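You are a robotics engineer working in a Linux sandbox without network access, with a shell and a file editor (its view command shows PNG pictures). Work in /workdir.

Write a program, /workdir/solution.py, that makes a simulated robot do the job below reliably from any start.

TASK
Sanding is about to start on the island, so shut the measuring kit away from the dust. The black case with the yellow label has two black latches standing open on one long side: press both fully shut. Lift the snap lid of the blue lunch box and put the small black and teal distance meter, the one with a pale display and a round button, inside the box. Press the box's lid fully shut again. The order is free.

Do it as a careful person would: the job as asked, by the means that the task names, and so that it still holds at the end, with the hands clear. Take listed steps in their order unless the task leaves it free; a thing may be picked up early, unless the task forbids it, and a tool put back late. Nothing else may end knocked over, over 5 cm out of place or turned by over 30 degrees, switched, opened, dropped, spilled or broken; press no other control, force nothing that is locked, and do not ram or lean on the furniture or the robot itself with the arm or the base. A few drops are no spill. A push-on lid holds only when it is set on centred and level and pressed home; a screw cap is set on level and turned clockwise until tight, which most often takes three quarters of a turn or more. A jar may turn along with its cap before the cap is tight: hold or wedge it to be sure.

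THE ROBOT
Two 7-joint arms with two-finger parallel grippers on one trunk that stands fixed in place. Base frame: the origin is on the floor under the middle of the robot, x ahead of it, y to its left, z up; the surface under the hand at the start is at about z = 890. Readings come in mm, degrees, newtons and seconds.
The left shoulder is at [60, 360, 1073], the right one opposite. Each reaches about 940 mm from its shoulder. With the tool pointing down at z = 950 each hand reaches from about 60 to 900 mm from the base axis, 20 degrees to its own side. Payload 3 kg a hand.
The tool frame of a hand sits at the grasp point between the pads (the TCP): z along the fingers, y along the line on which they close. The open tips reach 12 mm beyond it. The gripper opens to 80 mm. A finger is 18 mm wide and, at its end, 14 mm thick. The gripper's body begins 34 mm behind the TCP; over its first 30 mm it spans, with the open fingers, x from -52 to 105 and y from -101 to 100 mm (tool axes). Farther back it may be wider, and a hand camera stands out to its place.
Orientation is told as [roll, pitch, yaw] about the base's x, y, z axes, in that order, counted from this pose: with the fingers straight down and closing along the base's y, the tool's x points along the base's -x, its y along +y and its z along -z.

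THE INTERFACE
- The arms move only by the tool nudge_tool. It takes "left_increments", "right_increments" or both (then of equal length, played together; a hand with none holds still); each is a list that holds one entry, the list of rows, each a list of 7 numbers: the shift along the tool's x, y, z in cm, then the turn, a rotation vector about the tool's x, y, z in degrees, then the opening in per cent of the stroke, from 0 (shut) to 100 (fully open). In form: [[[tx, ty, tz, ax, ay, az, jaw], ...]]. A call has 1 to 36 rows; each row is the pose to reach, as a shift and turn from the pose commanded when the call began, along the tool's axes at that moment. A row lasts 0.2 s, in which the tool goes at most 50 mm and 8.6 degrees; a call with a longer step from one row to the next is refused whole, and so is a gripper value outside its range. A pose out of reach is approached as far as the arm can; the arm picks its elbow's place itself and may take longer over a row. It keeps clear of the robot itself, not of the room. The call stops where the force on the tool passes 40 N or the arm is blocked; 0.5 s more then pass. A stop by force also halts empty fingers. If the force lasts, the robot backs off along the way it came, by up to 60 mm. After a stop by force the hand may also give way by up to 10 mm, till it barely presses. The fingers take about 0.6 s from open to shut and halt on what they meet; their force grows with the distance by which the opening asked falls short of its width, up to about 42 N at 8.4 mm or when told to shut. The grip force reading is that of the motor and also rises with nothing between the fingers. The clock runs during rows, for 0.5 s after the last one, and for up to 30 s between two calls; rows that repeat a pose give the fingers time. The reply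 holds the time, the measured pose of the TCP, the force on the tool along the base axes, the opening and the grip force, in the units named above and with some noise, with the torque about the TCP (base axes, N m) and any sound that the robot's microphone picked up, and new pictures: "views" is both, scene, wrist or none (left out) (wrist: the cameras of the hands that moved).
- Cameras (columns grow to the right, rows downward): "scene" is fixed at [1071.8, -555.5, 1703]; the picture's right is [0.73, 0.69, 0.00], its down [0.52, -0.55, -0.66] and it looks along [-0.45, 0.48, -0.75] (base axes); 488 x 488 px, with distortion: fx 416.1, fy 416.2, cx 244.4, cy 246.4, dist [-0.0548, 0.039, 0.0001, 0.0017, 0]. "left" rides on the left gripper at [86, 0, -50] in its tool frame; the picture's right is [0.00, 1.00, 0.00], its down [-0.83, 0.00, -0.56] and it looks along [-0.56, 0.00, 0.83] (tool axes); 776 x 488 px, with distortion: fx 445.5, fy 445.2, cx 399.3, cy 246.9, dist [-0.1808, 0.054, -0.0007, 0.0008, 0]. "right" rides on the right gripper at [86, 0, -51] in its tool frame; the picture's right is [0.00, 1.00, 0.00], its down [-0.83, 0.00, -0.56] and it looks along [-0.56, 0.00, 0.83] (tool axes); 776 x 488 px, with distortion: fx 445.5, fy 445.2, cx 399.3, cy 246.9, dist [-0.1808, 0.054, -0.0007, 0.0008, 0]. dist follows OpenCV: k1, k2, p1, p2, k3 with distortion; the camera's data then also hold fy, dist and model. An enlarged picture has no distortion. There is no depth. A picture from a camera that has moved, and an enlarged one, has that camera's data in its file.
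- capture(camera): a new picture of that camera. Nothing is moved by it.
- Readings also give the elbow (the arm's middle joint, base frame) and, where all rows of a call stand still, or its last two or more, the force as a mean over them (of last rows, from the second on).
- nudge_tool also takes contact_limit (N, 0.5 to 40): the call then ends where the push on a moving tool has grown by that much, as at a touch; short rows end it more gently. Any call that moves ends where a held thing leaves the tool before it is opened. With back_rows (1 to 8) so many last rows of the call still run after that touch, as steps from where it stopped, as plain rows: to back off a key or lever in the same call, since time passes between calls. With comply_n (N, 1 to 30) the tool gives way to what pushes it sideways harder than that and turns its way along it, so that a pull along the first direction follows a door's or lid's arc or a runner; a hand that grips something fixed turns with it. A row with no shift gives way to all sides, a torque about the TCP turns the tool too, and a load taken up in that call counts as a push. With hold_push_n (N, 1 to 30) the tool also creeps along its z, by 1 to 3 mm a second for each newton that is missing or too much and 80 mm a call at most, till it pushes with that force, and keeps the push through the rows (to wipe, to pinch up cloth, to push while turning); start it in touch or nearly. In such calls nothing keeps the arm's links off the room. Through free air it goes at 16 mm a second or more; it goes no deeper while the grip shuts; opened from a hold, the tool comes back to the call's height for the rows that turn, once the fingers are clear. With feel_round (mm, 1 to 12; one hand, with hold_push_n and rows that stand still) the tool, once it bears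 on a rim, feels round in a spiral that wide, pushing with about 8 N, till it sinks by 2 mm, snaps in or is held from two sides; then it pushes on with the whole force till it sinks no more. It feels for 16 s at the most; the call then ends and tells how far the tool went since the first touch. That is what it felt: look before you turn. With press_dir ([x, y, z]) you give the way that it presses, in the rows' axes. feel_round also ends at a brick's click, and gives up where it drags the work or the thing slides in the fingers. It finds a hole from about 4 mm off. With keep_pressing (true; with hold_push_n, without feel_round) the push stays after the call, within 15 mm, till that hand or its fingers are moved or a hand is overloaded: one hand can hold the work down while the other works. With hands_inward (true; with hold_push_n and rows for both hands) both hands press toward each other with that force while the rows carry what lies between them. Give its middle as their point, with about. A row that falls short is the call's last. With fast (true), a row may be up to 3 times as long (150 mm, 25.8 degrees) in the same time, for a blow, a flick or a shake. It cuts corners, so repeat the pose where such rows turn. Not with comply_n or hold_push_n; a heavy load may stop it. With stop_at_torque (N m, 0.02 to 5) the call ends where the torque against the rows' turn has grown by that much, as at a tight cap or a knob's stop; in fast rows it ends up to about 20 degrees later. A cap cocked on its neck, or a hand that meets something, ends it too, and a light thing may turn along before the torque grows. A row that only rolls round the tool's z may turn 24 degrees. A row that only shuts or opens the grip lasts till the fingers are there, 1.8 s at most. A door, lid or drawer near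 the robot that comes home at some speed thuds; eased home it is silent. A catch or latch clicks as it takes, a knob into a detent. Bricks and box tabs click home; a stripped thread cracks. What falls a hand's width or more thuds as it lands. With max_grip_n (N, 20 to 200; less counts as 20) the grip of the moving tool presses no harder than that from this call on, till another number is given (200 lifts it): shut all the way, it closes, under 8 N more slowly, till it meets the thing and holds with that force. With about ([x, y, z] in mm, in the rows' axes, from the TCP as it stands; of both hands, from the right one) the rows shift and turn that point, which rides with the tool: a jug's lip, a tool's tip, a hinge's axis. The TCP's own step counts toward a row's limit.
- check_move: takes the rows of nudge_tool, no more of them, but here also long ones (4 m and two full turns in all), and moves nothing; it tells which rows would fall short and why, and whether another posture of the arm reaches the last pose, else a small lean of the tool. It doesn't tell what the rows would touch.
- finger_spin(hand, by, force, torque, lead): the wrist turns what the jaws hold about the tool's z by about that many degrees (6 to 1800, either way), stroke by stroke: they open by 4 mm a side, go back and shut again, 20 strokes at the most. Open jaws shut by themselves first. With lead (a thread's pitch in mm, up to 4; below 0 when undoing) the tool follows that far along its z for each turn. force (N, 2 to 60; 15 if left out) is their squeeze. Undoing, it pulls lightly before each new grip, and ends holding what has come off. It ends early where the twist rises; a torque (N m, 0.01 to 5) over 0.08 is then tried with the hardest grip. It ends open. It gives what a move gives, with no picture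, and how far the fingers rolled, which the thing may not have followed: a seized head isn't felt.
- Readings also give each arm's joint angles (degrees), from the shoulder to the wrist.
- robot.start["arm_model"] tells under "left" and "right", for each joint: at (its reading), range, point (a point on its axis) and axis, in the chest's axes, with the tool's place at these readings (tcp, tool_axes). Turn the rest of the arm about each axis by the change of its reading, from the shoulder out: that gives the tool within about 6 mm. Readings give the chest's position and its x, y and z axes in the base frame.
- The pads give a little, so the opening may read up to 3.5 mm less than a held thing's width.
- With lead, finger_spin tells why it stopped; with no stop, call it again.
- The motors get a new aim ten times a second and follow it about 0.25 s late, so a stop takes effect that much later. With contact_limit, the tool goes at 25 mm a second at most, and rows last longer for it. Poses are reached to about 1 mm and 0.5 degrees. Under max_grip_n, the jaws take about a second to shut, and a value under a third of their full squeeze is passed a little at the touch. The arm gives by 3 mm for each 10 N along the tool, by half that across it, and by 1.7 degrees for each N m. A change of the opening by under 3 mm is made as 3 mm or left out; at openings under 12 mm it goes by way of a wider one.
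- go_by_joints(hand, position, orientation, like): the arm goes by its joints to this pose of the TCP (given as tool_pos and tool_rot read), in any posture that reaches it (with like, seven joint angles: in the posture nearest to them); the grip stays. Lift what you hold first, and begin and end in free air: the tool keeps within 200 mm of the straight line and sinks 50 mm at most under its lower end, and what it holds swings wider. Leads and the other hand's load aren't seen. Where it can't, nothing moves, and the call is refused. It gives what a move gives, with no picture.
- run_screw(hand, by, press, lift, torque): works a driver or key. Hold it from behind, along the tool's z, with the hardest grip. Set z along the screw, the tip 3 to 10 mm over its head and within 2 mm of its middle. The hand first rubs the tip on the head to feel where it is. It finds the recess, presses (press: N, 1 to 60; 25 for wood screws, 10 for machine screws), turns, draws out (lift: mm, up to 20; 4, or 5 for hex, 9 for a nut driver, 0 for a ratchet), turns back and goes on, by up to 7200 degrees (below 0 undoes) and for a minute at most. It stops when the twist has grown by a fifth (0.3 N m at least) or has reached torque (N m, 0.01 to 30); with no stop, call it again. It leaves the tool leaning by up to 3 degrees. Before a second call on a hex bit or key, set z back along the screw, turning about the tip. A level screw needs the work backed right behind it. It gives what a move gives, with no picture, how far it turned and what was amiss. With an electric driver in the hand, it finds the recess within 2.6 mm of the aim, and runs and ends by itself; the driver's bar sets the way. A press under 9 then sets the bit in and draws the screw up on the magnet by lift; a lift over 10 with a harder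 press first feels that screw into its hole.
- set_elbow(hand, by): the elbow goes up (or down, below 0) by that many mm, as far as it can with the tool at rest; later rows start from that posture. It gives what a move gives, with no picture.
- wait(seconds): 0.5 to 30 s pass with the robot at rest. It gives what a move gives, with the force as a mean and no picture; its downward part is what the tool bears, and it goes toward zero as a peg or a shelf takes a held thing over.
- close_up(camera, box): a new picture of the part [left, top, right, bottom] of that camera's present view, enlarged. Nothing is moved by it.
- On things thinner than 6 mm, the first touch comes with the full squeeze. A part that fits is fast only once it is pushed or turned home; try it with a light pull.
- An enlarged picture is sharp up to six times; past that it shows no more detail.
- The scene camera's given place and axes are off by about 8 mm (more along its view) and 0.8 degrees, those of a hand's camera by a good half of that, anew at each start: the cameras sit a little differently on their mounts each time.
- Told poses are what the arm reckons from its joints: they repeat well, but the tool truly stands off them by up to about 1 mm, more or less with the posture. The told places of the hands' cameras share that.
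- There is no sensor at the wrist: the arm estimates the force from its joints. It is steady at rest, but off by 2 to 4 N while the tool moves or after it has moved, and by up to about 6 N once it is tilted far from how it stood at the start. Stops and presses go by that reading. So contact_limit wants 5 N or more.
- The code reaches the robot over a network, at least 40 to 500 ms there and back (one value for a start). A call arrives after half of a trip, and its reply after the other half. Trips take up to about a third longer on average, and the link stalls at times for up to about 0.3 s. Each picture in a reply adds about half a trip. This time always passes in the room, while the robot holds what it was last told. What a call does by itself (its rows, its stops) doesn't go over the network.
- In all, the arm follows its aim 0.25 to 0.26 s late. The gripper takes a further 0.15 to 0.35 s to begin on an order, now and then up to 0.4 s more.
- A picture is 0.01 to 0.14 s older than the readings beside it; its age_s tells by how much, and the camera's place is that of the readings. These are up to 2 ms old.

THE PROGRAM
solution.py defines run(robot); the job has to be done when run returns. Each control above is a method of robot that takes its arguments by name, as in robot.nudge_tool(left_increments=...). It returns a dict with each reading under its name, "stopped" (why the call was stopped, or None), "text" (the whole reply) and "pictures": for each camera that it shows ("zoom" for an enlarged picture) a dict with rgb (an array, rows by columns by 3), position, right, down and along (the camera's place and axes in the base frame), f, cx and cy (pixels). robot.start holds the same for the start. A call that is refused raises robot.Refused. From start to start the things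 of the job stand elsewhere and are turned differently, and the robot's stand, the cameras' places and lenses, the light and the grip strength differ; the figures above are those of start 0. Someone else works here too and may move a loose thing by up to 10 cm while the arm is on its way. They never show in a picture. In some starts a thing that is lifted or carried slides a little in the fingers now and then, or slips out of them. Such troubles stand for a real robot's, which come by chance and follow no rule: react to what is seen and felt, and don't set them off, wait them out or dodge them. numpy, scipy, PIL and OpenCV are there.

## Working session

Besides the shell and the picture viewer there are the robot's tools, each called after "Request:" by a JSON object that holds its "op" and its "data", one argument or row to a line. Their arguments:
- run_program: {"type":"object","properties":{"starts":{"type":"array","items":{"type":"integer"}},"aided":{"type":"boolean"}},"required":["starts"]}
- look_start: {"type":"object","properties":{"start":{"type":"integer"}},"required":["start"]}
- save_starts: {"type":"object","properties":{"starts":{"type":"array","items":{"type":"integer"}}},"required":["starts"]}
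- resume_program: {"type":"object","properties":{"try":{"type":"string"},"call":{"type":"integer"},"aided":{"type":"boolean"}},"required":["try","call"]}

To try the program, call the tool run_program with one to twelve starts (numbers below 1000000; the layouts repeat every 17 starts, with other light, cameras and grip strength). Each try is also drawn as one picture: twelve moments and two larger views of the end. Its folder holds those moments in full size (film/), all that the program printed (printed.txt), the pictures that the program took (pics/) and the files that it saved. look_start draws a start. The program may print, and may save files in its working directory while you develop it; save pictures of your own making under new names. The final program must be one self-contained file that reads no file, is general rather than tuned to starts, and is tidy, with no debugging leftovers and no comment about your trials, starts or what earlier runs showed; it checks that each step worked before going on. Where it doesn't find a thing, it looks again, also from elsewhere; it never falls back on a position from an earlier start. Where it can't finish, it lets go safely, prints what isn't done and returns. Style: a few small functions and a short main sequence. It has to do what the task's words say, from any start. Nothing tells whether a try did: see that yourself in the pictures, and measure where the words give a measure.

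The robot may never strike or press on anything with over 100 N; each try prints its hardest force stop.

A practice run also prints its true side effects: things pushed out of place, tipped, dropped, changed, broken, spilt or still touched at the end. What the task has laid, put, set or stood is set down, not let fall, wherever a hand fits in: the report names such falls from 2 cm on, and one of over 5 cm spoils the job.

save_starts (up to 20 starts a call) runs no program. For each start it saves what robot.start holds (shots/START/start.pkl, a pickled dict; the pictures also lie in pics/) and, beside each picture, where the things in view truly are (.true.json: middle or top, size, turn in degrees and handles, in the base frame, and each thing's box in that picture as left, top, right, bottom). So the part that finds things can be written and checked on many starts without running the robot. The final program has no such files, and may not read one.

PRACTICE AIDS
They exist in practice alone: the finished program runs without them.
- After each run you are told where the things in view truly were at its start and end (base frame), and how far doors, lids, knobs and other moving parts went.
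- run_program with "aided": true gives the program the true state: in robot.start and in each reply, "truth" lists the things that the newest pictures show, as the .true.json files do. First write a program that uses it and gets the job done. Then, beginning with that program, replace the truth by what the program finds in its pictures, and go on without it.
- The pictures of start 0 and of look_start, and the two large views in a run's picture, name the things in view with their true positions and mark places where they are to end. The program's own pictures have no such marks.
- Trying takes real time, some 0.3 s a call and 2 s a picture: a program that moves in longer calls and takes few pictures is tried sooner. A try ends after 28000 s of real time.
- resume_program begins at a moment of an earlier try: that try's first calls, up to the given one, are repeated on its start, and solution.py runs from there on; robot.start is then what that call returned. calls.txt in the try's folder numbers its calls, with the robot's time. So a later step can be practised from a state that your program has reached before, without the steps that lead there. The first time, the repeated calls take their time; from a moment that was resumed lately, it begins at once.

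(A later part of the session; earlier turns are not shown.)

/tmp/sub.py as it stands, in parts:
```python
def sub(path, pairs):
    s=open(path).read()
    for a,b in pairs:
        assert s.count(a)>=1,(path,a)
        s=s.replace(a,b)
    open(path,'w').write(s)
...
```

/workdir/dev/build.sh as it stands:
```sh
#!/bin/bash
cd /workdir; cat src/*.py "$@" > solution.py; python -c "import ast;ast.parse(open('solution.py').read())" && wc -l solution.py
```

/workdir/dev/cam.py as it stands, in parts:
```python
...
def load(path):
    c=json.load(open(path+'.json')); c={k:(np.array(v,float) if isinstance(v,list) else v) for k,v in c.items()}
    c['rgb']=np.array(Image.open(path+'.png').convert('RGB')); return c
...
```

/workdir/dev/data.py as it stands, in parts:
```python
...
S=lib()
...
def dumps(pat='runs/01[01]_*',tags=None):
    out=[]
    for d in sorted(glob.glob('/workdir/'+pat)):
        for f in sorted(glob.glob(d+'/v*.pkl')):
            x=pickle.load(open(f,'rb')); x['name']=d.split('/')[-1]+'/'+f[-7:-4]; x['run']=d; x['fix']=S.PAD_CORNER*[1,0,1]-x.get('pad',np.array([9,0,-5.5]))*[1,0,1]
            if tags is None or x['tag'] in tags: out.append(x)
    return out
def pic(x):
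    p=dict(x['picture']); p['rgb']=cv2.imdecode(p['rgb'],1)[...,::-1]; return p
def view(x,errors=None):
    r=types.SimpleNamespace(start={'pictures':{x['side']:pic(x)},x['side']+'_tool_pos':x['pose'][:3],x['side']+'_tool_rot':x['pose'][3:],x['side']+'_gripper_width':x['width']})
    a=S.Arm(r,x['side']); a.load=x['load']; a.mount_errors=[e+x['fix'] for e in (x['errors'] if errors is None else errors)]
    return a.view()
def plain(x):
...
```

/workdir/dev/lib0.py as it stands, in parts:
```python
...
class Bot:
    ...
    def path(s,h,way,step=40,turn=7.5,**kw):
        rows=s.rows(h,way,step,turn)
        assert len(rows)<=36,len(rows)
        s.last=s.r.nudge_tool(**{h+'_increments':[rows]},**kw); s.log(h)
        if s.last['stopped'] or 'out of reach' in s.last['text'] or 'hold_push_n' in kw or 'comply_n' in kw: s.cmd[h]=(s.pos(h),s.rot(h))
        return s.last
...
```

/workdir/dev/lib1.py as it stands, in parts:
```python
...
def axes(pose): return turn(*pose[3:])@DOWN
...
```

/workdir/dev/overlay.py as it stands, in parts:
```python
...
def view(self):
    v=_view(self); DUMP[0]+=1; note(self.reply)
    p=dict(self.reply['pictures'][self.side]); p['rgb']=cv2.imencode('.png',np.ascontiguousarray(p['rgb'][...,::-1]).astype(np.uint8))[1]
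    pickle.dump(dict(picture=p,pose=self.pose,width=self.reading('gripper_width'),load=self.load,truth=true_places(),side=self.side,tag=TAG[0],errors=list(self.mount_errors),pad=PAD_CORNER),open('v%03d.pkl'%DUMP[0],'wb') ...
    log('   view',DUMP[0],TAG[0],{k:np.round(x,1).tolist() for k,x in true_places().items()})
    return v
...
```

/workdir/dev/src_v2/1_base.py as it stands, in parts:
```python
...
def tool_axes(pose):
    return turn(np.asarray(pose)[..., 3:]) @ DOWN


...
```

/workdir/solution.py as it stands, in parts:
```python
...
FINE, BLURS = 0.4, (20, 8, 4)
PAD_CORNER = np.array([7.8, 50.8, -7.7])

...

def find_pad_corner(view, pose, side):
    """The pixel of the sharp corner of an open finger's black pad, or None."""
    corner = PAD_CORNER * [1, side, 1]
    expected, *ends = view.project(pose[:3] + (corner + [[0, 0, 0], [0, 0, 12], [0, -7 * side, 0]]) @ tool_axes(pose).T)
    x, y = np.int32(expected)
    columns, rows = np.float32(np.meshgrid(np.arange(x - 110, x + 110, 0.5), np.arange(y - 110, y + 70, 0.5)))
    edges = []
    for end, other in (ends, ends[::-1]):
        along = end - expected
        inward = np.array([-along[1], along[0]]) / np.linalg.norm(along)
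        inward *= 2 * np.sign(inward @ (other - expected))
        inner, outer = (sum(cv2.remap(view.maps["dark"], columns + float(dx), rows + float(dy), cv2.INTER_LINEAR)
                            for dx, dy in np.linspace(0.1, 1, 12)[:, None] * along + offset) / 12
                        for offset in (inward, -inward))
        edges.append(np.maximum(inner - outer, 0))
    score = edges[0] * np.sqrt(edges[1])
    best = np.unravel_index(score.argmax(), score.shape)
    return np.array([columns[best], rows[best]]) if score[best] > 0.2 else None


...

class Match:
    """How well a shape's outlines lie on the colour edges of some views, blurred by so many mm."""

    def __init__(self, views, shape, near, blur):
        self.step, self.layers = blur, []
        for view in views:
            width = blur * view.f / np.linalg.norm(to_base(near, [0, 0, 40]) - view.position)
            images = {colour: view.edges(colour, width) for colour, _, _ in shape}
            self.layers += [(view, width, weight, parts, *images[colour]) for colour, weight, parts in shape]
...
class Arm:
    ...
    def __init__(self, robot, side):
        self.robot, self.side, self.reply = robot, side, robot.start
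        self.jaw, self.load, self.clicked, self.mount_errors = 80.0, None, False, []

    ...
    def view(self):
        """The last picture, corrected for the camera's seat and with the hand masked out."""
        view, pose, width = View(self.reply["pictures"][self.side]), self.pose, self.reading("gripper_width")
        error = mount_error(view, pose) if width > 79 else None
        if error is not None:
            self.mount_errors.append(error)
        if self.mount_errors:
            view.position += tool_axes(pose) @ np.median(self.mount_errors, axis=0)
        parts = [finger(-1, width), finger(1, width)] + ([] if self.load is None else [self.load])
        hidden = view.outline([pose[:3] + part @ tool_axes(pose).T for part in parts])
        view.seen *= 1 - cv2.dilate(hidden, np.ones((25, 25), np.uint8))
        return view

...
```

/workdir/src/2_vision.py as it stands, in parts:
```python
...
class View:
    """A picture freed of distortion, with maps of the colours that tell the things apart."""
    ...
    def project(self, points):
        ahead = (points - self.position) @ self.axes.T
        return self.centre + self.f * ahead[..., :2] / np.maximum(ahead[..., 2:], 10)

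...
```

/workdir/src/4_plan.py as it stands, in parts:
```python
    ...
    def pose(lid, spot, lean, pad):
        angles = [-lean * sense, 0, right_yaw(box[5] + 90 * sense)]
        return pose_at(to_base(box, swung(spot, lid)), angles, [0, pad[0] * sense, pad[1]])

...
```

View /workdir/dev/m.png

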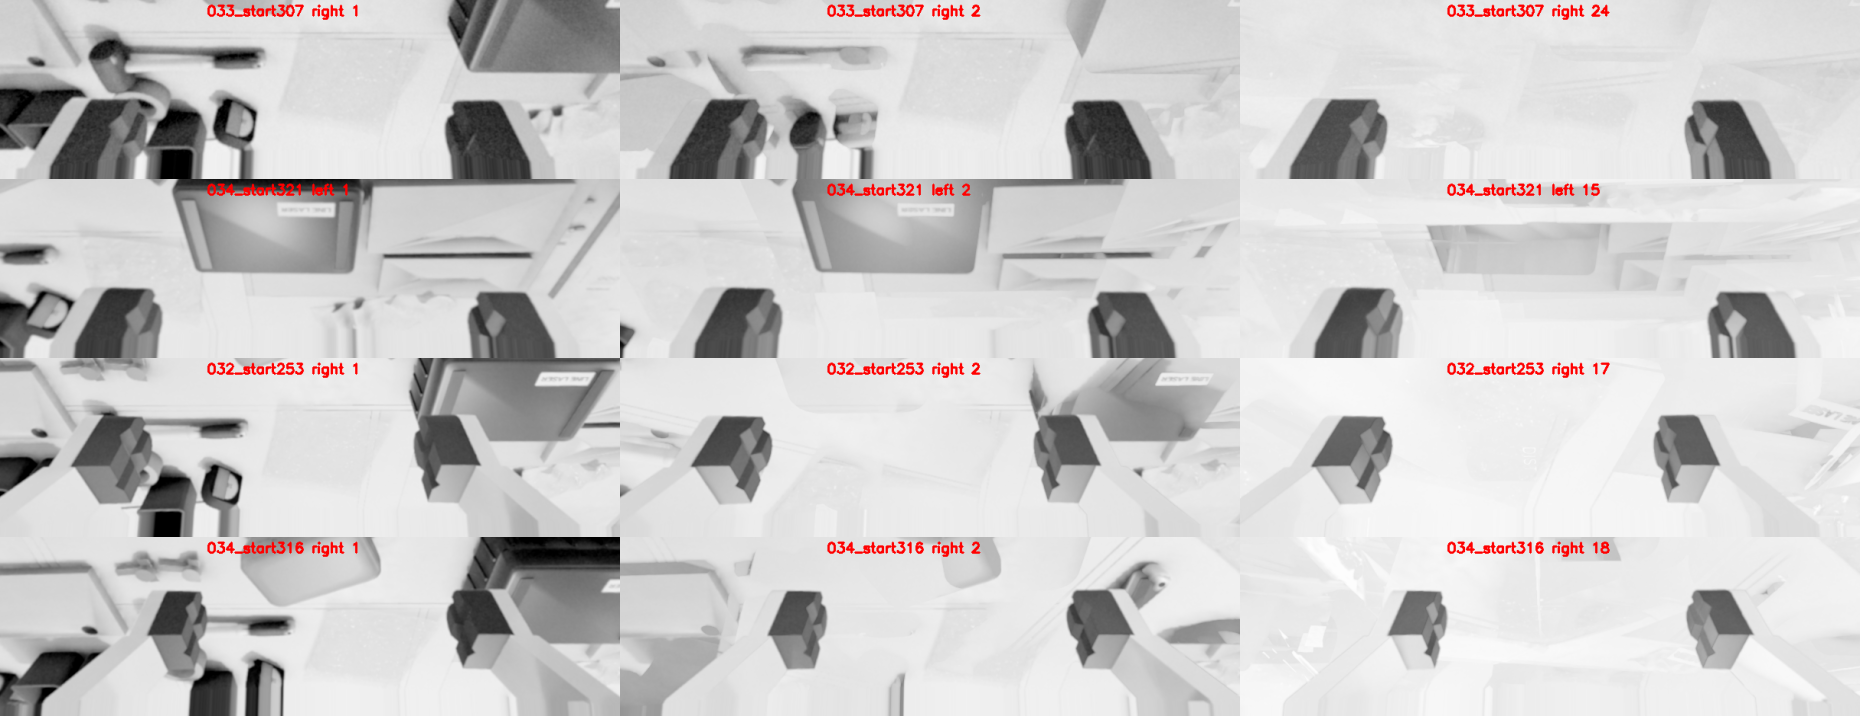

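```bash
cd /workdir/dev && cat > f5.py <<'EOF'
from data import *
from multiprocessing import Pool
import os
TIP=np.array([7.8,50.8,11.])
def corner(view,dark,pose,side,lo=.2):
    c=TIP*[1,side,1]
    expected,*ends=view.project(pose[:3]+(c+[[0,0,0],[0,0,-14],[0,-7*side,0]])@S.tool_axes(pose).T)
    x,y=np.int32(expected)
    columns,rows=np.float32(np.meshgrid(np.arange(x-100,x+100,.5),np.arange(y-90,y+70,.5)))
    edges=[]
    for end,other in(ends,ends[::-1]):
        along=end-expected
        inward=np.array([-along[1],along[0]])/np.linalg.norm(along); inward*=2*np.sign(inward@(other-expected))
        inner,outer=(sum(cv2.remap(dark,columns+float(dx),rows+float(dy),cv2.INTER_LINEAR) for dx,dy in np.linspace(lo,1,12)[:,None]*along+o)/12 for o in(inward,-inward))
        edges.append(np.maximum(inner-outer,0))
    score=edges[0]*edges[1]; b=np.unravel_index(score.argmax(),score.shape)
    px=np.array([columns[b],rows[b]])
    far=np.hypot(columns-px[0],rows-px[1])>10
    return px,score[b],score[far].max(),px-expected
def one(d):
    out={}; dark={}
    for x in dumps('runs/'+os.path.basename(d)):
        if x['width']<79: continue
        v=S.View(pic(x)); s=x['side']; dark[s]=np.minimum(dark.get(s,9),v.maps['dark'])
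        A=S.tool_axes(x['pose'])
        out.setdefault(s,[]).append(dict(name=x['name'],c=[corner(v,dark[s],x['pose'],k) for k in(-1,1)],pos=(v.position-x['pose'][:3])@A,axes=v.axes@A,f=v.f,centre=v.centre))
    return d,out
if __name__=='__main__':
    ds=[d for d in sorted(glob.glob('/workdir/runs/0[123]*')) if len(glob.glob(d+'/v*.pkl'))>10]
    pickle.dump(Pool(2).map(one,ds),open('f5.pkl','wb'))
EOF
time python f5.py
cat > f6.py <<'EOF'
import pickle,numpy as np,os
from scipy.optimize import least_squares
R3=dict(pickle.load(open('f3.pkl','rb'))); R5=pickle.load(open('f5.pkl','rb')); C=[]
for d,o in R5:
    for s,L in o.items():
        E=[e for _,_,e in R3[d][s] if e is not None]; row=np.median([p[1] for _,px,_ in R3[d][s] for p in px if p is not None])
        if row<535: C.append((L[-1],np.median(E,0)))
def res(p):
    r=[]
    for l,e in C:
        for k,side in enumerate((-1,1)):
            a=l['axes']@(p*[1,side,1]-l['pos']-e); r+=list(l['centre']+l['f']*a[:2]/a[2]-l['c'][k][0])
    return np.array(r)
sol=least_squares(res,[7.8,50.8,11],loss='soft_l1'); print(sol.x,np.abs(sol.fun).max(),sol.fun.std(),len(C))
sol2=least_squares(lambda q:res(np.r_[7.8,q]),[50.8,11],loss='soft_l1'); print(sol2.x,np.abs(sol2.fun).max(),sol2.fun.std())
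P=sol.x
def err(l):
    a,b=l['c'][0][0],l['c'][1][0]; depth=2*P[1]*l['f']/np.linalg.norm(a-b)
    return P*[1,0,1]-(l['pos']+depth*np.r_[((a+b)/2-l['centre'])/l['f'],1]@l['axes'])
print('vs rear',np.percentile([err(l)-e for l,e in C],[0,5,50,95,100],axis=0).round(2))
allc=[]
for d,o in R5:
    for s,L in o.items():
        dev=[np.linalg.norm(err(l)-err(L[-1])) for l in L]
        for i,l in enumerate(L): allc.append((min(i,3),dev[i],min(c[1] for c in l['c']),max(c[2]/c[1] for c in l['c']),abs(l['c'][0][0][1]-l['c'][1][0][1]),*l['c'][0][3],*l['c'][1][3]))
        if max(dev)>1.5 or '307' in d or '321' in d: print(os.path.basename(d),s,err(L[-1]).round(1),np.round(dev[:5],1),'score',[[round(float(c[1]),2) for c in l['c']] for l in L[:3]],'rows',[float(l['c'][0][0][1]-l['c'][1][0][1]) for l in L[:3]])
A=np.array(allc); np.set_printoptions(suppress=True,linewidth=150)
for i in range(4): print(i,np.percentile(A[(A[:,0]==i)&(A[:,1]<3),1:],[0,5,50,95,100],axis=0).round(2))
EOF
python f6.py
```

```text
[13.36239932 47.07484615  3.38780068] 6.462944633183042 1.9025776416874314 174
[50.59992732  7.74787088] 8.462317333523117 2.1814827211690773
vs rear [[-1.22 -0.94 -1.01]
 [-0.57 -0.44 -0.64]
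 [ 0.06  0.05 -0.05]
 [ 0.7   0.53  0.65]
 [ 1.34  1.03  1.19]]
010_start0 left [-5.2 -1.6  2. ] [1.9 0.4 0.1 0.3 0.5] score [[1.81, 1.97], [2.06, 1.86], [2.01, 1.9]] rows [17.0, -1.0, -1.0]
011_start11 right [-3.2  1.4 -0. ] [0.5 0.6 0.7 1.4 1.8] score [[1.14, 2.17], [1.87, 2.04], [1.73, 1.92]] rows [0.0, 0.0, 0.5]
011_start14 right [ 3.2  1.2 -9.6] [2.6 0.3 0.2 0.5 0.5] score [[1.15, 2.31], [2.16, 2.12], [2.01, 1.97]] rows [-18.0, -1.0, -1.0]
011_start3 left [-1.9  1.1 -0.8] [2.  0.2 0.4 0.2 0.4] score [[2.71, 2.47], [2.53, 2.39], [2.56, 2.3]] rows [23.0, 5.0, 5.0]
011_start4 right [ 0.4  3.6 -5.6] [0.9 0.5 0.3 1.7 1.2] score [[1.06, 1.31], [2.55, 1.4], [2.55, 1.79]] rows [-4.5, 2.0, 2.0]
011_start8 left [-0.2 -0.4 -1.8] [2.1 0.5 0.5 0.4 0.1] score [[2.84, 2.6], [2.28, 2.41], [2.29, 2.41]] rows [18.0, 0.5, 1.0]
013_start0 left [-5.  -1.6  2.1] [1.9 0.4 0.2 0.4 0.2] score [[1.81, 1.97], [2.24, 1.86], [2.23, 1.87]] rows [17.0, -1.0, -1.0]
014_start0 left [-4.9 -1.5  2.2] [2.  0.3 0.5 0.3 0.3] score [[1.81, 1.97], [2.17, 1.84], [2.21, 1.88]] rows [17.0, -1.0, -1.0]
020_start4 right [ 0.4  5.  -5.8] [1.8 0.4 1.1 0.6 1.2] score [[1.06, 1.31], [0.71, 1.51], [2.06, 1.31]] rows [-4.5, 2.0, 2.0]
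020_start8 left [-0.3 -0.5 -1.7] [2.3 0.4 0.6 0.5 0.3] score [[2.84, 2.6], [2.81, 2.36], [2.75, 2.35]] rows [18.0, 1.0, 1.0]
021_start10 right [-4.   3.8 -0.8] [3.  0.7 1.  1.1 1.2] score [[0.65, 2.43], [2.04, 2.0], [2.17, 2.0]] rows [-14.0, 5.0, 5.0]
021_start3 left [-2.4  1.  -0.5] [2.3 0.4 0.4 0.4 0.4] score [[2.71, 2.47], [2.79, 2.46], [2.77, 2.44]] rows [23.0, 5.0, 5.0]
021_start3 right [ 6.7  0.9 -3.9] [1.5 0.9 1.2 1.1 1.4] score [[2.09, 2.41], [2.25, 2.31], [2.3, 2.04]] rows [2.0, 2.0, 3.0]
021_start6 right [ 3.1 -6.   2.6] [0.4 0.2 0.8 1.2 1.4] score [[0.82, 1.28], [2.15, 2.22], [2.15, 2.25]] rows [-3.0, 0.0, 0.0]
021_start7 right [ 6.7 -4.1 -9.6] [0.8 0.5 1.1 1.5 1.4] score [[2.19, 0.72], [2.16, 2.4], [1.93, 2.13]] rows [0.0, 2.0, 2.0]
021_start9 right [-1.2 -5.  -3.5] [1.7 0.5 1.9 1.5 1.5] score [[2.15, 1.85], [1.7, 1.35], [1.73, 1.36]] rows [-3.0, -3.0, -3.0]
022_start11 right [-1.7  1.5 -0.1] [1.5 0.7 1.2 0.6 0.7] score [[1.14, 2.17], [1.58, 1.78], [1.62, 1.86]] rows [0.0, 0.0, 0.0]
022_start12 right [ 1.9  4.1 -1.8] [1.2 0.2 0.5 1.8 1.3] score [[1.68, 2.67], [2.18, 1.92], [2.22, 1.95]] rows [-2.0, -1.0, -1.0]
022_start14 right [ 3.9  1.2 -9.7] [2.5 0.5 0.6 0.9 1.1] score [[1.15, 2.31], [1.55, 2.04], [1.81, 2.02]] rows [-18.0, -1.0, -1.0]
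022_start16 right [  9.6   1.3 -13.7] [0.9 0.5 0.6 1.3 1.4] score [[1.4, 2.29], [2.27, 2.12], [2.3, 1.98]] rows [1.0, 0.0, 0.0]
023_start14 right [ 3.6  1.2 -9.4] [2.7 0.3 0.5 0.9 1.1] score [[1.15, 2.31], [1.55, 2.07], [1.82, 2.07]] rows [-18.0, -1.0, -1.0]
023_start15 right [ 5.5 -1.6 -5.9] [0.4 0.5 0.7 0.9 0.5] score [[1.9, 1.22], [2.3, 1.11], [2.2, 1.12]] rows [3.5, 3.0, 3.0]
023_start16 right [  9.4   1.1 -13.3] [0.6 0.3 0.6 1.5 1.3] score [[1.4, 2.29], [2.29, 2.11], [2.29, 1.95]] rows [1.0, 0.0, 0.0]
023_start28 left [-0.6 -3.2 -1. ] [1.8 0.7 0.4 0.4 0.3] score [[2.15, 1.96], [2.09, 1.81], [2.08, 1.79]] rows [11.5, -1.5, -1.5]
023_start28 right [ 8.6 -2.1 -6.6] [1.3 0.6 1.2 0.5 0.7] score [[1.84, 1.39], [1.53, 1.16], [1.49, 1.74]] rows [1.0, 1.0, 1.0]
025_start0 left [-4.8 -1.8  2.4] [2.3 0. ] score [[1.81, 1.97], [2.16, 1.85]] rows [17.0, -1.0]
025_start0 right [ 0.9  4.3 -3.8] [1.2 0.1 1.2 1.2 1.5] score [[2.06, 2.33], [1.88, 1.78], [1.92, 1.75]] rows [0.0, 0.5, 0.0]
025_start14 right [ 3.4  1.  -9.6] [2.5 0.3 0.5 0.8 1. ] score [[1.15, 2.31], [1.55, 2.05], [1.81, 2.02]] rows [-18.0, -1.0, -1.0]
025_start7 right [ 6.9 -4.2 -9.3] [0.7 0.7 1.2 1.7 1.6] score [[2.19, 0.72], [2.2, 2.38], [1.92, 2.11]] rows [0.0, 2.0, 2.0]
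026_start0 left [-4.7 -1.6  2.4] [2.2 0. ] score [[1.81, 1.97], [2.16, 1.87]] rows [17.0, -1.0]
026_start3 left [-2.   1.1 -0.5] [2.2 0. ] score [[2.71, 2.47], [2.76, 2.45]] rows [23.0, 5.0]
026_start7 right [ 5.9 -2.9 -9.3] [1.2 1.2 1.  0.3 0.5] score [[2.19, 0.72], [2.17, 2.34], [1.9, 2.05]] rows [0.0, 2.0, 2.0]
026_start9 right [-1.3 -5.  -3.3] [1.7 0.5 1.3 1.  1.5] score [[2.15, 1.85], [1.69, 1.33], [1.71, 1.35]] rows [-3.0, -3.0, -3.0]
027_start16 right [  9.4   1.4 -13.5] [0.7 0.7 0.5 0.5 1.5] score [[1.4, 2.29], [1.4, 2.29], [2.29, 2.13]] rows [1.0, 1.0, 0.0]
027_start3 left [-2.1  1.2 -0.6] [2.1 0. ] score [[2.71, 2.47], [2.77, 2.46]] rows [23.0, 5.0]
027_start3 right [ 6.6  0.8 -3.5] [1.5 1.5 0.6 1.2 1.3] score [[2.09, 2.41], [2.09, 2.41], [2.26, 2.3]] rows [2.0, 2.0, 2.0]
027_start7 right [ 6.7 -4.1 -9.5] [0.7 0.7 0.2 1.  1.4] score [[2.19, 0.72], [2.19, 0.72], [2.13, 2.38]] rows [0.0, 0.0, 2.0]
028_start101 right [-0.9  2.4 -0.4] [4.2 4.2 0.2 0.5 1. ] score [[0.91, 1.6], [0.91, 1.6], [2.27, 1.69]] rows [-30.0, -30.0, 1.0]
028_start103 right [  7.6   1.3 -12.9] [1.4 1.4 0.5 1.  1.8] score [[0.97, 2.52], [0.97, 2.52], [1.47, 2.56]] rows [-10.5, -10.5, -1.0]
028_start104 right [ 5.6 -1.5 -9. ] [0.2 0.2 0.4 0.4 1.2] score [[2.25, 1.63], [2.25, 1.63], [2.12, 2.35]] rows [0.0, 0.0, 0.0]
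028_start105 right [-0.8  2.1 -6. ] [1.6 1.6 0.3 1.1 0.7] score [[0.67, 1.66], [0.67, 1.66], [2.05, 1.9]] rows [-16.0, -16.0, 1.0]
028_start106 right [ 5.1 -1.  -9.9] [1.3 1.3 0.4 1.2 0.5] score [[2.11, 2.6], [2.11, 2.6], [1.47, 2.16]] rows [0.0, 0.0, 0.0]
028_start107 left [ 5.8  0.6 -9.4] [2.6 0.3 0.2 0.1 0.2] score [[2.24, 2.12], [2.03, 2.04], [2.05, 2.04]] rows [16.0, -1.0, -1.0]
032_start240 right [-2.4  1.  -6. ] [0.5 0.3 0.6 1.1 1.1] score [[2.9, 0.81], [2.56, 2.93], [2.57, 2.92]] rows [-1.0, 0.0, 0.0]
032_start253 right [ 1.2  8.2 -5.7] [22.   0.7  0.4  0.8  0.5] score [[0.68, 1.03], [1.89, 0.94], [1.83, 0.93]] rows [75.0, 1.0, 1.0]
032_start258 left [  8.1   4.2 -11.2] [2.3 0.8 0.6 0.8 0.8] score [[2.56, 2.31], [2.39, 1.8], [2.3, 1.83]] rows [17.0, 0.0, 0.0]
033_start307 left [ 3.7  0.1 -5.8] [0.2 0.2 0.2 0.2 0. ] score [[2.78, 2.6], [2.75, 2.59], [2.68, 2.57]] rows [-1.0, -1.0, -1.0]
033_start307 right [-0.9  4.7  7.5] [0.1 0.2 0.2 0.2 0.2] score [[1.76, 2.08], [1.75, 2.08], [1.73, 1.87]] rows [-2.0, -2.0, -2.0]
033_start312 left [-5.1  0.2 -0.5] [2.3 0.3 0.3 0.3 0.3] score [[2.46, 2.21], [2.46, 2.08], [2.43, 2.13]] rows [18.0, -2.0, -2.0]
034_start321 left [-1.  -1.1 10.9] [0. 0. 0. 0. 0.] score [[2.05, 1.6], [2.01, 1.68], [1.9, 1.72]] rows [-5.0, -5.0, -5.0]
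034_start321 right [-0.8  2.8 -1.7] [0.1 0.1 0.  0.1 0.1] score [[2.07, 0.72], [2.09, 0.51], [2.04, 0.63]] rows [-1.0, -1.0, 0.0]
034_start322 right [  6.1   3.2 -12.2] [2.  0.5 0.4 0.3 0.3] score [[0.84, 1.89], [1.76, 1.71], [1.68, 1.56]] rows [-19.0, -4.0, -3.0]
0 [[  0.     0.4    0.04   0.   -53.95 -40.58 -54.73 -39.84]
 [  0.11   0.65   0.11   0.   -26.05 -30.95 -37.42 -23.07]
 [  0.5    1.68   0.34   2.     3.42   2.74  -9.17  -1.45]
 [  2.27   2.47   0.94  18.    35.6   30.61  29.77  29.07]
 [  2.99   2.6    0.99  23.    61.27  61.06  50.35  66.39]]
1 [[  0.     0.38   0.02   0.   -54.51 -40.28 -54.71 -39.44]
 [  0.     0.71   0.04   0.   -27.79 -21.93 -38.87 -18.44]
 [  0.34   1.82   0.14   1.     2.99   1.    -9.29   1.67]
 [  0.97   2.44   0.66   5.    35.64  31.56  30.58  31.84]
 [  1.58   2.6    0.99  16.    62.08  61.03  49.96  66.37]]
2 [[  0.     0.38   0.02   0.   -54.46 -39.82 -54.74 -39.11]
 [  0.03   1.02   0.03   0.   -28.15 -22.01 -39.52 -22.09]
 [  0.38   1.87   0.09   1.     2.86   2.07 -10.23   2.32]
 [  1.12   2.37   0.37   4.    36.41  30.96  30.11  31.41]
 [  1.9    2.6    0.97   6.    63.03  61.02  52.31  66.36]]
3 [[  0.     0.44   0.02   0.   -54.53 -41.99 -56.53 -41.37]
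 [  0.     1.28   0.03   0.   -27.93 -34.76 -40.01 -33.97]
 [  0.41   1.78   0.06   1.     4.32   0.19 -11.57   0.51]
 [  1.35   2.19   0.19   4.    38.17  28.04  29.84  26.82]
 [  1.9    2.6    0.72   6.    63.27  61.07  52.87  66.42]]
real	1m53.526s
user	3m30.114s
sys	0m1.881s
```

```bash
cd /workdir && cp -r src dev/src_v3 && cp solution.py dev/solution_v3.py && ls src && cat /tmp/sub.py && python - <<'EOF'
import sys; sys.path.insert(0,'/tmp')
from sub import *
import glob
see=glob.glob('/workdir/src/2_*')[0]; mov=glob.glob('/workdir/src/3_*')[0]
sub(see,[("PAD_CORNER = np.array([7.8, 50.8, -7.7])","PAD_CORNER = np.array([7.8, 50.6, 7.7])")])
s=open(see).read()
a=s.index('def find_pad_corner'); b=s.index('class Match:')
new='''def find_pad_corner(view, darkness, pose, side):
    """The pixel of the outer corner at the tip of an open finger's black pad."""
    spots = PAD_CORNER * [1, side, 1] + [[0, 0, 0], [0, 0, -12], [0, -7 * side, 0]]
    expected, *ends = view.project(pose[:3] + spots @ tool_axes(pose).T)
    x, y = np.int32(expected)
    columns, rows = np.float32(np.meshgrid(np.arange(x - 110, x + 110, 0.5), np.arange(y - 100, y + 90, 0.5)))
    score = 1
    for end, other in (ends, ends[::-1]):
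        along = end - expected
        inward = np.array([-along[1], along[0]]) / np.linalg.norm(along)
        inward *= 2 * np.sign(inward @ (other - expected))
        inner, outer = (sum(cv2.remap(darkness, columns + float(dx), rows + float(dy), cv2.INTER_LINEAR)
                            for dx, dy in np.linspace(0.2, 1, 12)[:, None] * along + offset)
                        for offset in (inward, -inward))
        score *= np.maximum(inner - outer, 0)
    return np.array([columns.flat[score.argmax()], rows.flat[score.argmax()]])


def mount_error(view, darkness, pose):
    """How far the camera sits from its told place (tool axes), judged by the open fingers; zero if unclear."""
    pixels = [find_pad_corner(view, darkness, pose, side) for side in (-1, 1)]
    depth = 2 * PAD_CORNER[1] * view.f / np.linalg.norm(pixels[1] - pixels[0])
    seen_at = view.position + depth * np.r_[(np.mean(pixels, 0) - view.centre) / view.f, 1] @ view.axes
    error = PAD_CORNER * [1, 0, 1] - (seen_at - pose[:3]) @ tool_axes(pose)
    return error * (abs(pixels[0][1] - pixels[1][1]) < 25 and np.linalg.norm(error) < 32)


'''
open(see,'w').write(s[:a]+new+s[b:])
sub(mov,[("self.jaw, self.load, self.clicked, self.mount_errors = 80.0, None, False, []","self.jaw, self.load, self.clicked, self.darkness = 80.0, None, False, 0"),
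('''        """The last picture, corrected for the camera's seat and with the hand masked out."""
''','''        """The last picture, corrected for the camera's seat and with the hand masked out.

        The fingers stand still in all pictures, so in their sum they stand out from any background.
        """
'''),
('''        error = mount_error(view, pose) if width > 79 else None
        if error is not None:
            self.mount_errors.append(error)
        if self.mount_errors:
            view.position += tool_axes(pose) @ np.median(self.mount_errors, axis=0)
''','''        self.darkness += view.maps["dark"] * (width > 79)
        view.position += tool_axes(pose) @ mount_error(view, self.darkness, pose)
''')])
EOF
cd dev && cat > f7.py <<'EOF'
from data import *
from multiprocessing import Pool
import os,time
def one(d):
    out={}; dark={}
    for x in dumps('runs/'+os.path.basename(d)):
        v=S.View(pic(x)); s=x['side']; dark[s]=dark.get(s,0)+v.maps['dark']*(x['width']>79)
        out.setdefault(s,[]).append((x['name'],x['width'],S.mount_error(v,dark[s],x['pose'])))
    return d,out
if __name__=='__main__':
    ds=[d for d in sorted(glob.glob('/workdir/runs/0[123]*')) if len(glob.glob(d+'/v*.pkl'))>10]
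    R=Pool(2).map(one,ds); pickle.dump(R,open('f7.pkl','wb')); R3=dict(pickle.load(open('f3.pkl','rb'))); A=[]; V=[]
    for d,o in R:
        for s,L in o.items():
            dev=[np.linalg.norm(e-L[-1][2]) for _,_,e in L]; A+=[(min(i,3),v) for i,v in enumerate(dev)]
            if np.median([p[1] for _,px,_ in R3[d][s] for p in px if p is not None])<535: V.append(L[-1][2]-np.median([e for _,_,e in R3[d][s] if e is not None],0))
            if dev[0]>4 or max(dev[1:])>1.5 or '307' in d or '321' in d: print(os.path.basename(d),s,L[-1][2].round(1),np.round(dev[:6],1))
    A=np.array(A)
    for i in range(4): print(i,np.percentile(A[A[:,0]==i,1],[50,95,99,100]).round(2))
    print(np.percentile(V,[0,5,50,95,100],axis=0).round(2), min(w for _,o in R for L in o.values() for _,w,_ in L))
EOF
time python f7.py
```

```text
1_base.py
2_vision.py
3_arm.py
4_plan.py
5_steps.py
def sub(path, pairs):
    s=open(path).read()
    for a,b in pairs:
        assert s.count(a)>=1,(path,a)
        s=s.replace(a,b)
    open(path,'w').write(s)
def between(path,a,b,new):
    s=open(path).read(); i=s.index(a); j=s.index(b,i+1) if b else len(s)
    open(path,'w').write(s[:i]+new+s[j:])
011_start11 right [-3.5  1.6  0.3] [0.5 0.6 0.7 1.4 1.8 0.5]
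011_start4 right [ 0.2  3.9 -5.7] [0.9 0.5 0.2 1.7 1.1 0.1]
014_start4 right [-0.2  4.4 -5.9] [0.9 7.4 0.6 0.3 0.4 1.1]
020_start4 right [ 0.2  5.4 -5.8] [1.8 7.9 1.2 0.7 1.2 0.3]
021_start10 right [-4.6  3.9 -0.3] [6.1 0.5 1.  1.  1.1 0.3]
021_start6 right [ 3.  -6.4  3.3] [0.6 0.4 0.9 1.3 1.5 0.3]
021_start7 right [ 7.  -4.5 -9.8] [0.8 0.6 1.1 1.6 1.5 0.2]
021_start9 right [-1.5 -5.2 -3.4] [1.6 0.4 1.8 1.5 1.4 1.5]
022_start12 right [ 1.9  4.2 -1.4] [1.  0.3 0.5 1.7 1.3 0.8]
022_start16 right [ 10.1   1.4 -14.3] [0.8 0.5 0.7 1.3 1.6 0.8]
023_start15 right [ 5.7 -1.7 -5.8] [0.4 0.6 0.8 0.9 0.7 0.2]
023_start16 right [  9.7   1.2 -13.7] [0.5 0.4 0.6 1.4 1.2 0.2]
025_start0 right [ 2.3  4.2 -4.1] [0.6 1.6 0.6 0.4 0.3 1.5]
025_start12 right [ 1.9  3.3 -1.3] [0.5 0.8 0.4 1.1 0.8 0.6]
025_start7 right [ 7.1 -4.6 -9.3] [0.6 0.7 1.2 1.7 1.6 0.3]
026_start7 right [ 6.2 -3.3 -9.5] [1.  1.1 1.  0.3 0.6 1.2]
026_start9 right [-1.6 -5.3 -3.1] [1.6 0.4 1.3 1.  1.5 1.5]
027_start16 right [  9.9   1.6 -14.1] [0.6 0.6 0.4 0.4 1.5 1.4]
027_start3 right [ 6.9  1.  -3.4] [1.5 1.5 0.5 1.1 1.2 1.5]
027_start7 right [ 6.9 -4.5 -9.6] [0.6 0.6 0.2 0.9 1.4 1.6]
028_start101 right [-1.2  2.5 -0. ] [2.8 2.8 0.2 0.5 1.  0.6]
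028_start102 left [ 2.8 -0.4 -1.2] [1.4 1.9 0.2 1.4 0.4 1.6]
028_start102 right [ 1.6  1.4 -7.6] [7.9 7.9 0.4 1.  0.7 0.7]
028_start103 right [  7.9   1.3 -13.2] [1.8 1.8 1.8 1.1 1.8 1.5]
028_start104 right [ 5.9 -1.4 -9.3] [0.3 0.3 0.5 0.3 1.3 1.6]
028_start105 right [-0.9  2.3 -5.9] [6.4 6.4 0.3 1.  0.7 1. ]
028_start106 right [  5.2  -1.1 -10.2] [1.3 1.3 0.2 1.2 0.5 0.1]
032_start240 right [-2.8  1.1 -6. ] [0.5 0.3 0.7 1.  1.1 0.4]
032_start253 right [ 1.   8.7 -5.7] [10.5  0.6  0.3  0.8  0.4  0.3]
033_start307 left [ 3.7  0.1 -5.9] [0. 0. 0. 0. 0. 0.]
033_start307 right [-1.2  4.9  8.4] [0.  0.  0.2 0.1 0.  0. ]
033_start308 right [ 2.7 -5.9  0. ] [6.5 0.1 0.2 0.2 0.2 0.1]
034_start321 left [-1.2 -1.2 12. ] [0. 0. 0. 0. 0. 0.]
034_start321 right [-0.9  2.9 -1.5] [0.1 0.2 0.1 0.1 0.1 0.1]
0 [ 0.46  2.51  6.66 10.46]
1 [0.34 1.29 7.45 7.91]
2 [0.33 1.06 1.48 1.78]
3 [0.42 1.33 1.64 1.93]
[[-1.6  -1.27 -1.49]
 [-1.09 -0.66 -0.75]
 [ 0.03  0.09 -0.06]
 [ 0.94  0.74  0.81]
 [ 1.52  1.37  1.18]] 0.0
real	2m16.658s
user	4m15.049s
sys	0m1.731s
```

```bash
cd /workdir && python - <<'EOF'
import sys; sys.path.insert(0,'/tmp')
from sub import *
sub('/workdir/src/3_arm.py',[('''        self.darkness += view.maps["dark"] * (width > 79)
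''','''        self.darkness = np.minimum(self.darkness, view.maps["dark"] * (width > 79))
'''),("The fingers stand still in all pictures, so in their sum they stand out from any background.","The open fingers' pads are what stays dark through all pictures, whatever lies behind them.")])
sub('/workdir/dev/f7.py',[("dark[s]=dark.get(s,0)+v.maps['dark']*(x['width']>79)","dark[s]=np.minimum(dark.get(s,0),v.maps['dark']*(x['width']>79))"),("max(dev[1:])>1.5","max(dev[1:])>2")])
sub('/workdir/dev/overlay.py',[("errors=list(self.mount_errors),pad=PAD_CORNER","errors=[],shift=v.position-p['position']")])
sub('/workdir/dev/data.py',[("x['fix']=S.PAD_CORNER*[1,0,1]-x.get('pad',np.array([9,0,-5.5]))*[1,0,1]","x['fix']=np.array([7.8,0,-7.7])-x.get('pad',np.array([9,0,-5.5]))*[1,0,1]"),
("""a.load=x['load']; a.mount_errors=[e+x['fix'] for e in (x['errors'] if errors is None else errors)]
    return a.view()""","""a.load=x['load']; v=a.view()
    v.position=np.array(x['picture']['position'])+(x['shift'] if 'shift' in x else S.tool_axes(x['pose'])@(np.median(x['errors'],0)+x['fix']) if x['errors'] else 0)
    return v""")])
EOF
cd dev && time python f7.py
```

```text
021_start10 right [-4.4  4.  -0.6] [5.9 0.8 1.  1.1 1.2 0.5]
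025_start7 right [ 7.3 -4.5 -9.8] [0.9 0.7 1.2 1.8 1.8 0.5]
028_start101 right [-1.2  2.6 -0.1] [2.8 2.8 0.2 0.5 1.  0.6]
028_start102 right [ 1.7  1.5 -7.8] [8.2 8.2 0.5 1.  0.8 0.9]
028_start105 right [-0.9  2.3 -6.1] [6.6 6.6 0.4 1.  0.7 1. ]
032_start253 right [ 1.1  8.7 -5.9] [10.6  0.8  0.4  0.9  0.5  0.4]
033_start307 left [ 3.9  0.1 -6. ] [0.2 0.2 0.2 0.2 0.  0. ]
033_start307 right [-1.2  4.9  8.4] [0. 0. 0. 0. 0. 0.]
033_start308 right [ 2.6 -5.9 -0. ] [6.4 0.1 0.1 0.1 0.1 0. ]
034_start321 left [-1.2 -1.2 12. ] [0. 0. 0. 0. 0. 0.]
034_start321 right [-1.   3.  -1.6] [0.1 0.1 0.  0.1 0.1 0.1]
0 [ 0.46  2.47  6.81 10.59]
1 [0.34 1.12 3.32 8.15]
2 [0.38 1.08 1.43 1.82]
3 [0.41 1.33 1.65 2.04]
[[-1.53 -1.22 -1.1 ]
 [-1.   -0.64 -0.82]
 [ 0.03  0.04 -0.12]
 [ 1.09  0.76  0.66]
 [ 1.72  1.32  0.99]] 0.0
real	2m14.241s
user	4m15.808s
sys	0m1.898s
```

```bash
cd /workdir/dev && cat > f8.py <<'EOF'
# the seat from the start picture alone, over all saved starts: range of the pads' place in the picture
from data import *
rows=[]
for f in sorted(glob.glob('/workdir/shots/*/start.pkl')):
    st=pickle.load(open(f,'rb'))
    for s in('left','right'):
        v=S.View(st['pictures'][s]); pose=np.r_[st[s+'_tool_pos'],st[s+'_tool_rot']]
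        px=[S.find_pad_corner(v,v.maps['dark'],pose,k) for k in(-1,1)]; e=S.mount_error(v,v.maps['dark'],pose)
        ex=[v.project(pose[:3]+S.PAD_CORNER*[1,k,1]@S.tool_axes(pose).T) for k in(-1,1)]
        rows.append([*px[0],*px[1],*(px[0]-ex[0]),*(px[1]-ex[1]),*e,st[s+'_gripper_width']])
        if not e.any() or np.linalg.norm(e)>17: print(f,s,np.round(rows[-1],1))
np.set_printoptions(suppress=True,linewidth=160); print(len(rows)); print(np.percentile(rows,[0,2,50,98,100],axis=0).round(1))
EOF
python f8.py
```

```text
/workdir/shots/10/start.pkl right [305.  510.  699.  430.   85.5  60.4  -8.6 -20.1   0.   -0.   -0.   80. ]
/workdir/shots/215/start.pkl right [279.  506.  699.5 434.   54.5  56.4 -13.  -15.2   0.   -0.   -0.   79.9]
/workdir/shots/217/start.pkl left [273.  402.  690.5 404.   68.3 -55.  -39.1 -54.3   8.3  -3.6 -21.1  80.1]
/workdir/shots/220/start.pkl right [328.5 533.  735.5 430.  107.4  86.6  23.  -15.8   0.   -0.   -0.   79.9]
/workdir/shots/240/start.pkl left [273.5 421.  693.  423.   62.2 -33.  -29.3 -31.   10.2  -4.  -16.3  80. ]
/workdir/shots/253/start.pkl right [265.  505.  655.5 425.   48.2  58.3 -52.5 -21.4   0.    0.   -0.   79.9]
/workdir/shots/308/start.pkl right [327.5 503.  733.  457.  109.1  55.7  23.6  10.1   0.   -0.   -0.   79.9]
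188
[[175.5 401.  649.  401.  -47.9 -55.  -59.4 -54.3  -9.9  -7.7 -21.1  79.9]
 [189.3 405.7 660.9 409.7 -32.4 -43.6 -47.5 -39.2  -6.8  -5.5 -13.9  79.9]
 [231.2 436.  698.2 434.    9.6 -10.8 -12.1 -12.1   1.1   0.4  -3.7  80. ]
 [279.1 503.5 739.3 475.5  63.8  55.9  28.9  28.5  10.    5.8   7.3  80.1]
 [328.5 533.  747.  498.  109.1  86.6  38.   53.4  11.6   7.7  12.   80.2]]
```

```bash
cd /workdir && dev/build.sh && diff dev/solution_v3.py solution.py; awk 'length>120' solution.py | wc -l; python -m pyflakes solution.py 2>/dev/null
```

```text
919 solution.py
110c110
< PAD_CORNER = np.array([7.8, 50.8, -7.7])
---
> PAD_CORNER = np.array([7.8, 50.6, 7.7])
209,212c209,212
< def find_pad_corner(view, pose, side):
<     """The pixel of the sharp corner of an open finger's black pad, or None."""
<     corner = PAD_CORNER * [1, side, 1]
<     expected, *ends = view.project(pose[:3] + (corner + [[0, 0, 0], [0, 0, 12], [0, -7 * side, 0]]) @ tool_axes(pose).T)
---
> def find_pad_corner(view, darkness, pose, side):
>     """The pixel of the outer corner at the tip of an open finger's black pad."""
>     spots = PAD_CORNER * [1, side, 1] + [[0, 0, 0], [0, 0, -12], [0, -7 * side, 0]]
>     expected, *ends = view.project(pose[:3] + spots @ tool_axes(pose).T)
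214,215c214,215
<     columns, rows = np.float32(np.meshgrid(np.arange(x - 110, x + 110, 0.5), np.arange(y - 110, y + 70, 0.5)))
<     edges = []
---
>     columns, rows = np.float32(np.meshgrid(np.arange(x - 110, x + 110, 0.5), np.arange(y - 100, y + 90, 0.5)))
>     score = 1
220,221c220,221
<         inner, outer = (sum(cv2.remap(view.maps["dark"], columns + float(dx), rows + float(dy), cv2.INTER_LINEAR)
<                             for dx, dy in np.linspace(0.1, 1, 12)[:, None] * along + offset) / 12
---
>         inner, outer = (sum(cv2.remap(darkness, columns + float(dx), rows + float(dy), cv2.INTER_LINEAR)
>                             for dx, dy in np.linspace(0.2, 1, 12)[:, None] * along + offset)
223,226c223,224
<         edges.append(np.maximum(inner - outer, 0))
<     score = edges[0] * np.sqrt(edges[1])
<     best = np.unravel_index(score.argmax(), score.shape)
<     return np.array([columns[best], rows[best]]) if score[best] > 0.2 else None
---
>         score *= np.maximum(inner - outer, 0)
>     return np.array([columns.flat[score.argmax()], rows.flat[score.argmax()]])
229,233c227,229
< def mount_error(view, pose):
<     """How far the camera sits from its told place (tool axes), judged by the open fingers, or None."""
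<     pixels = [find_pad_corner(view, pose, side) for side in (-1, 1)]
<     if any(pixel is None for pixel in pixels) or abs(pixels[0][1] - pixels[1][1]) > 16:
<         return None
---
> def mount_error(view, darkness, pose):
>     """How far the camera sits from its told place (tool axes), judged by the open fingers; zero if unclear."""
>     pixels = [find_pad_corner(view, darkness, pose, side) for side in (-1, 1)]
237c233
<     return error if np.linalg.norm(error) < 32 else None
---
>     return error * (abs(pixels[0][1] - pixels[1][1]) < 25 and np.linalg.norm(error) < 32)
334c330
<         self.jaw, self.load, self.clicked, self.mount_errors = 80.0, None, False, []
---
>         self.jaw, self.load, self.clicked, self.darkness = 80.0, None, False, 0
371c367,370
<         """The last picture, corrected for the camera's seat and with the hand masked out."""
---
>         """The last picture, corrected for the camera's seat and with the hand masked out.
> 
>         The open fingers' pads are what stays dark through all pictures, whatever lies behind them.
>         """
373,377c372,373
<         error = mount_error(view, pose) if width > 79 else None
<         if error is not None:
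<             self.mount_errors.append(error)
<         if self.mount_errors:
<             view.position += tool_axes(pose) @ np.median(self.mount_errors, axis=0)
---
>         self.darkness = np.minimum(self.darkness, view.maps["dark"] * (width > 79))
>         view.position += tool_axes(pose) @ mount_error(view, self.darkness, pose)
0
```

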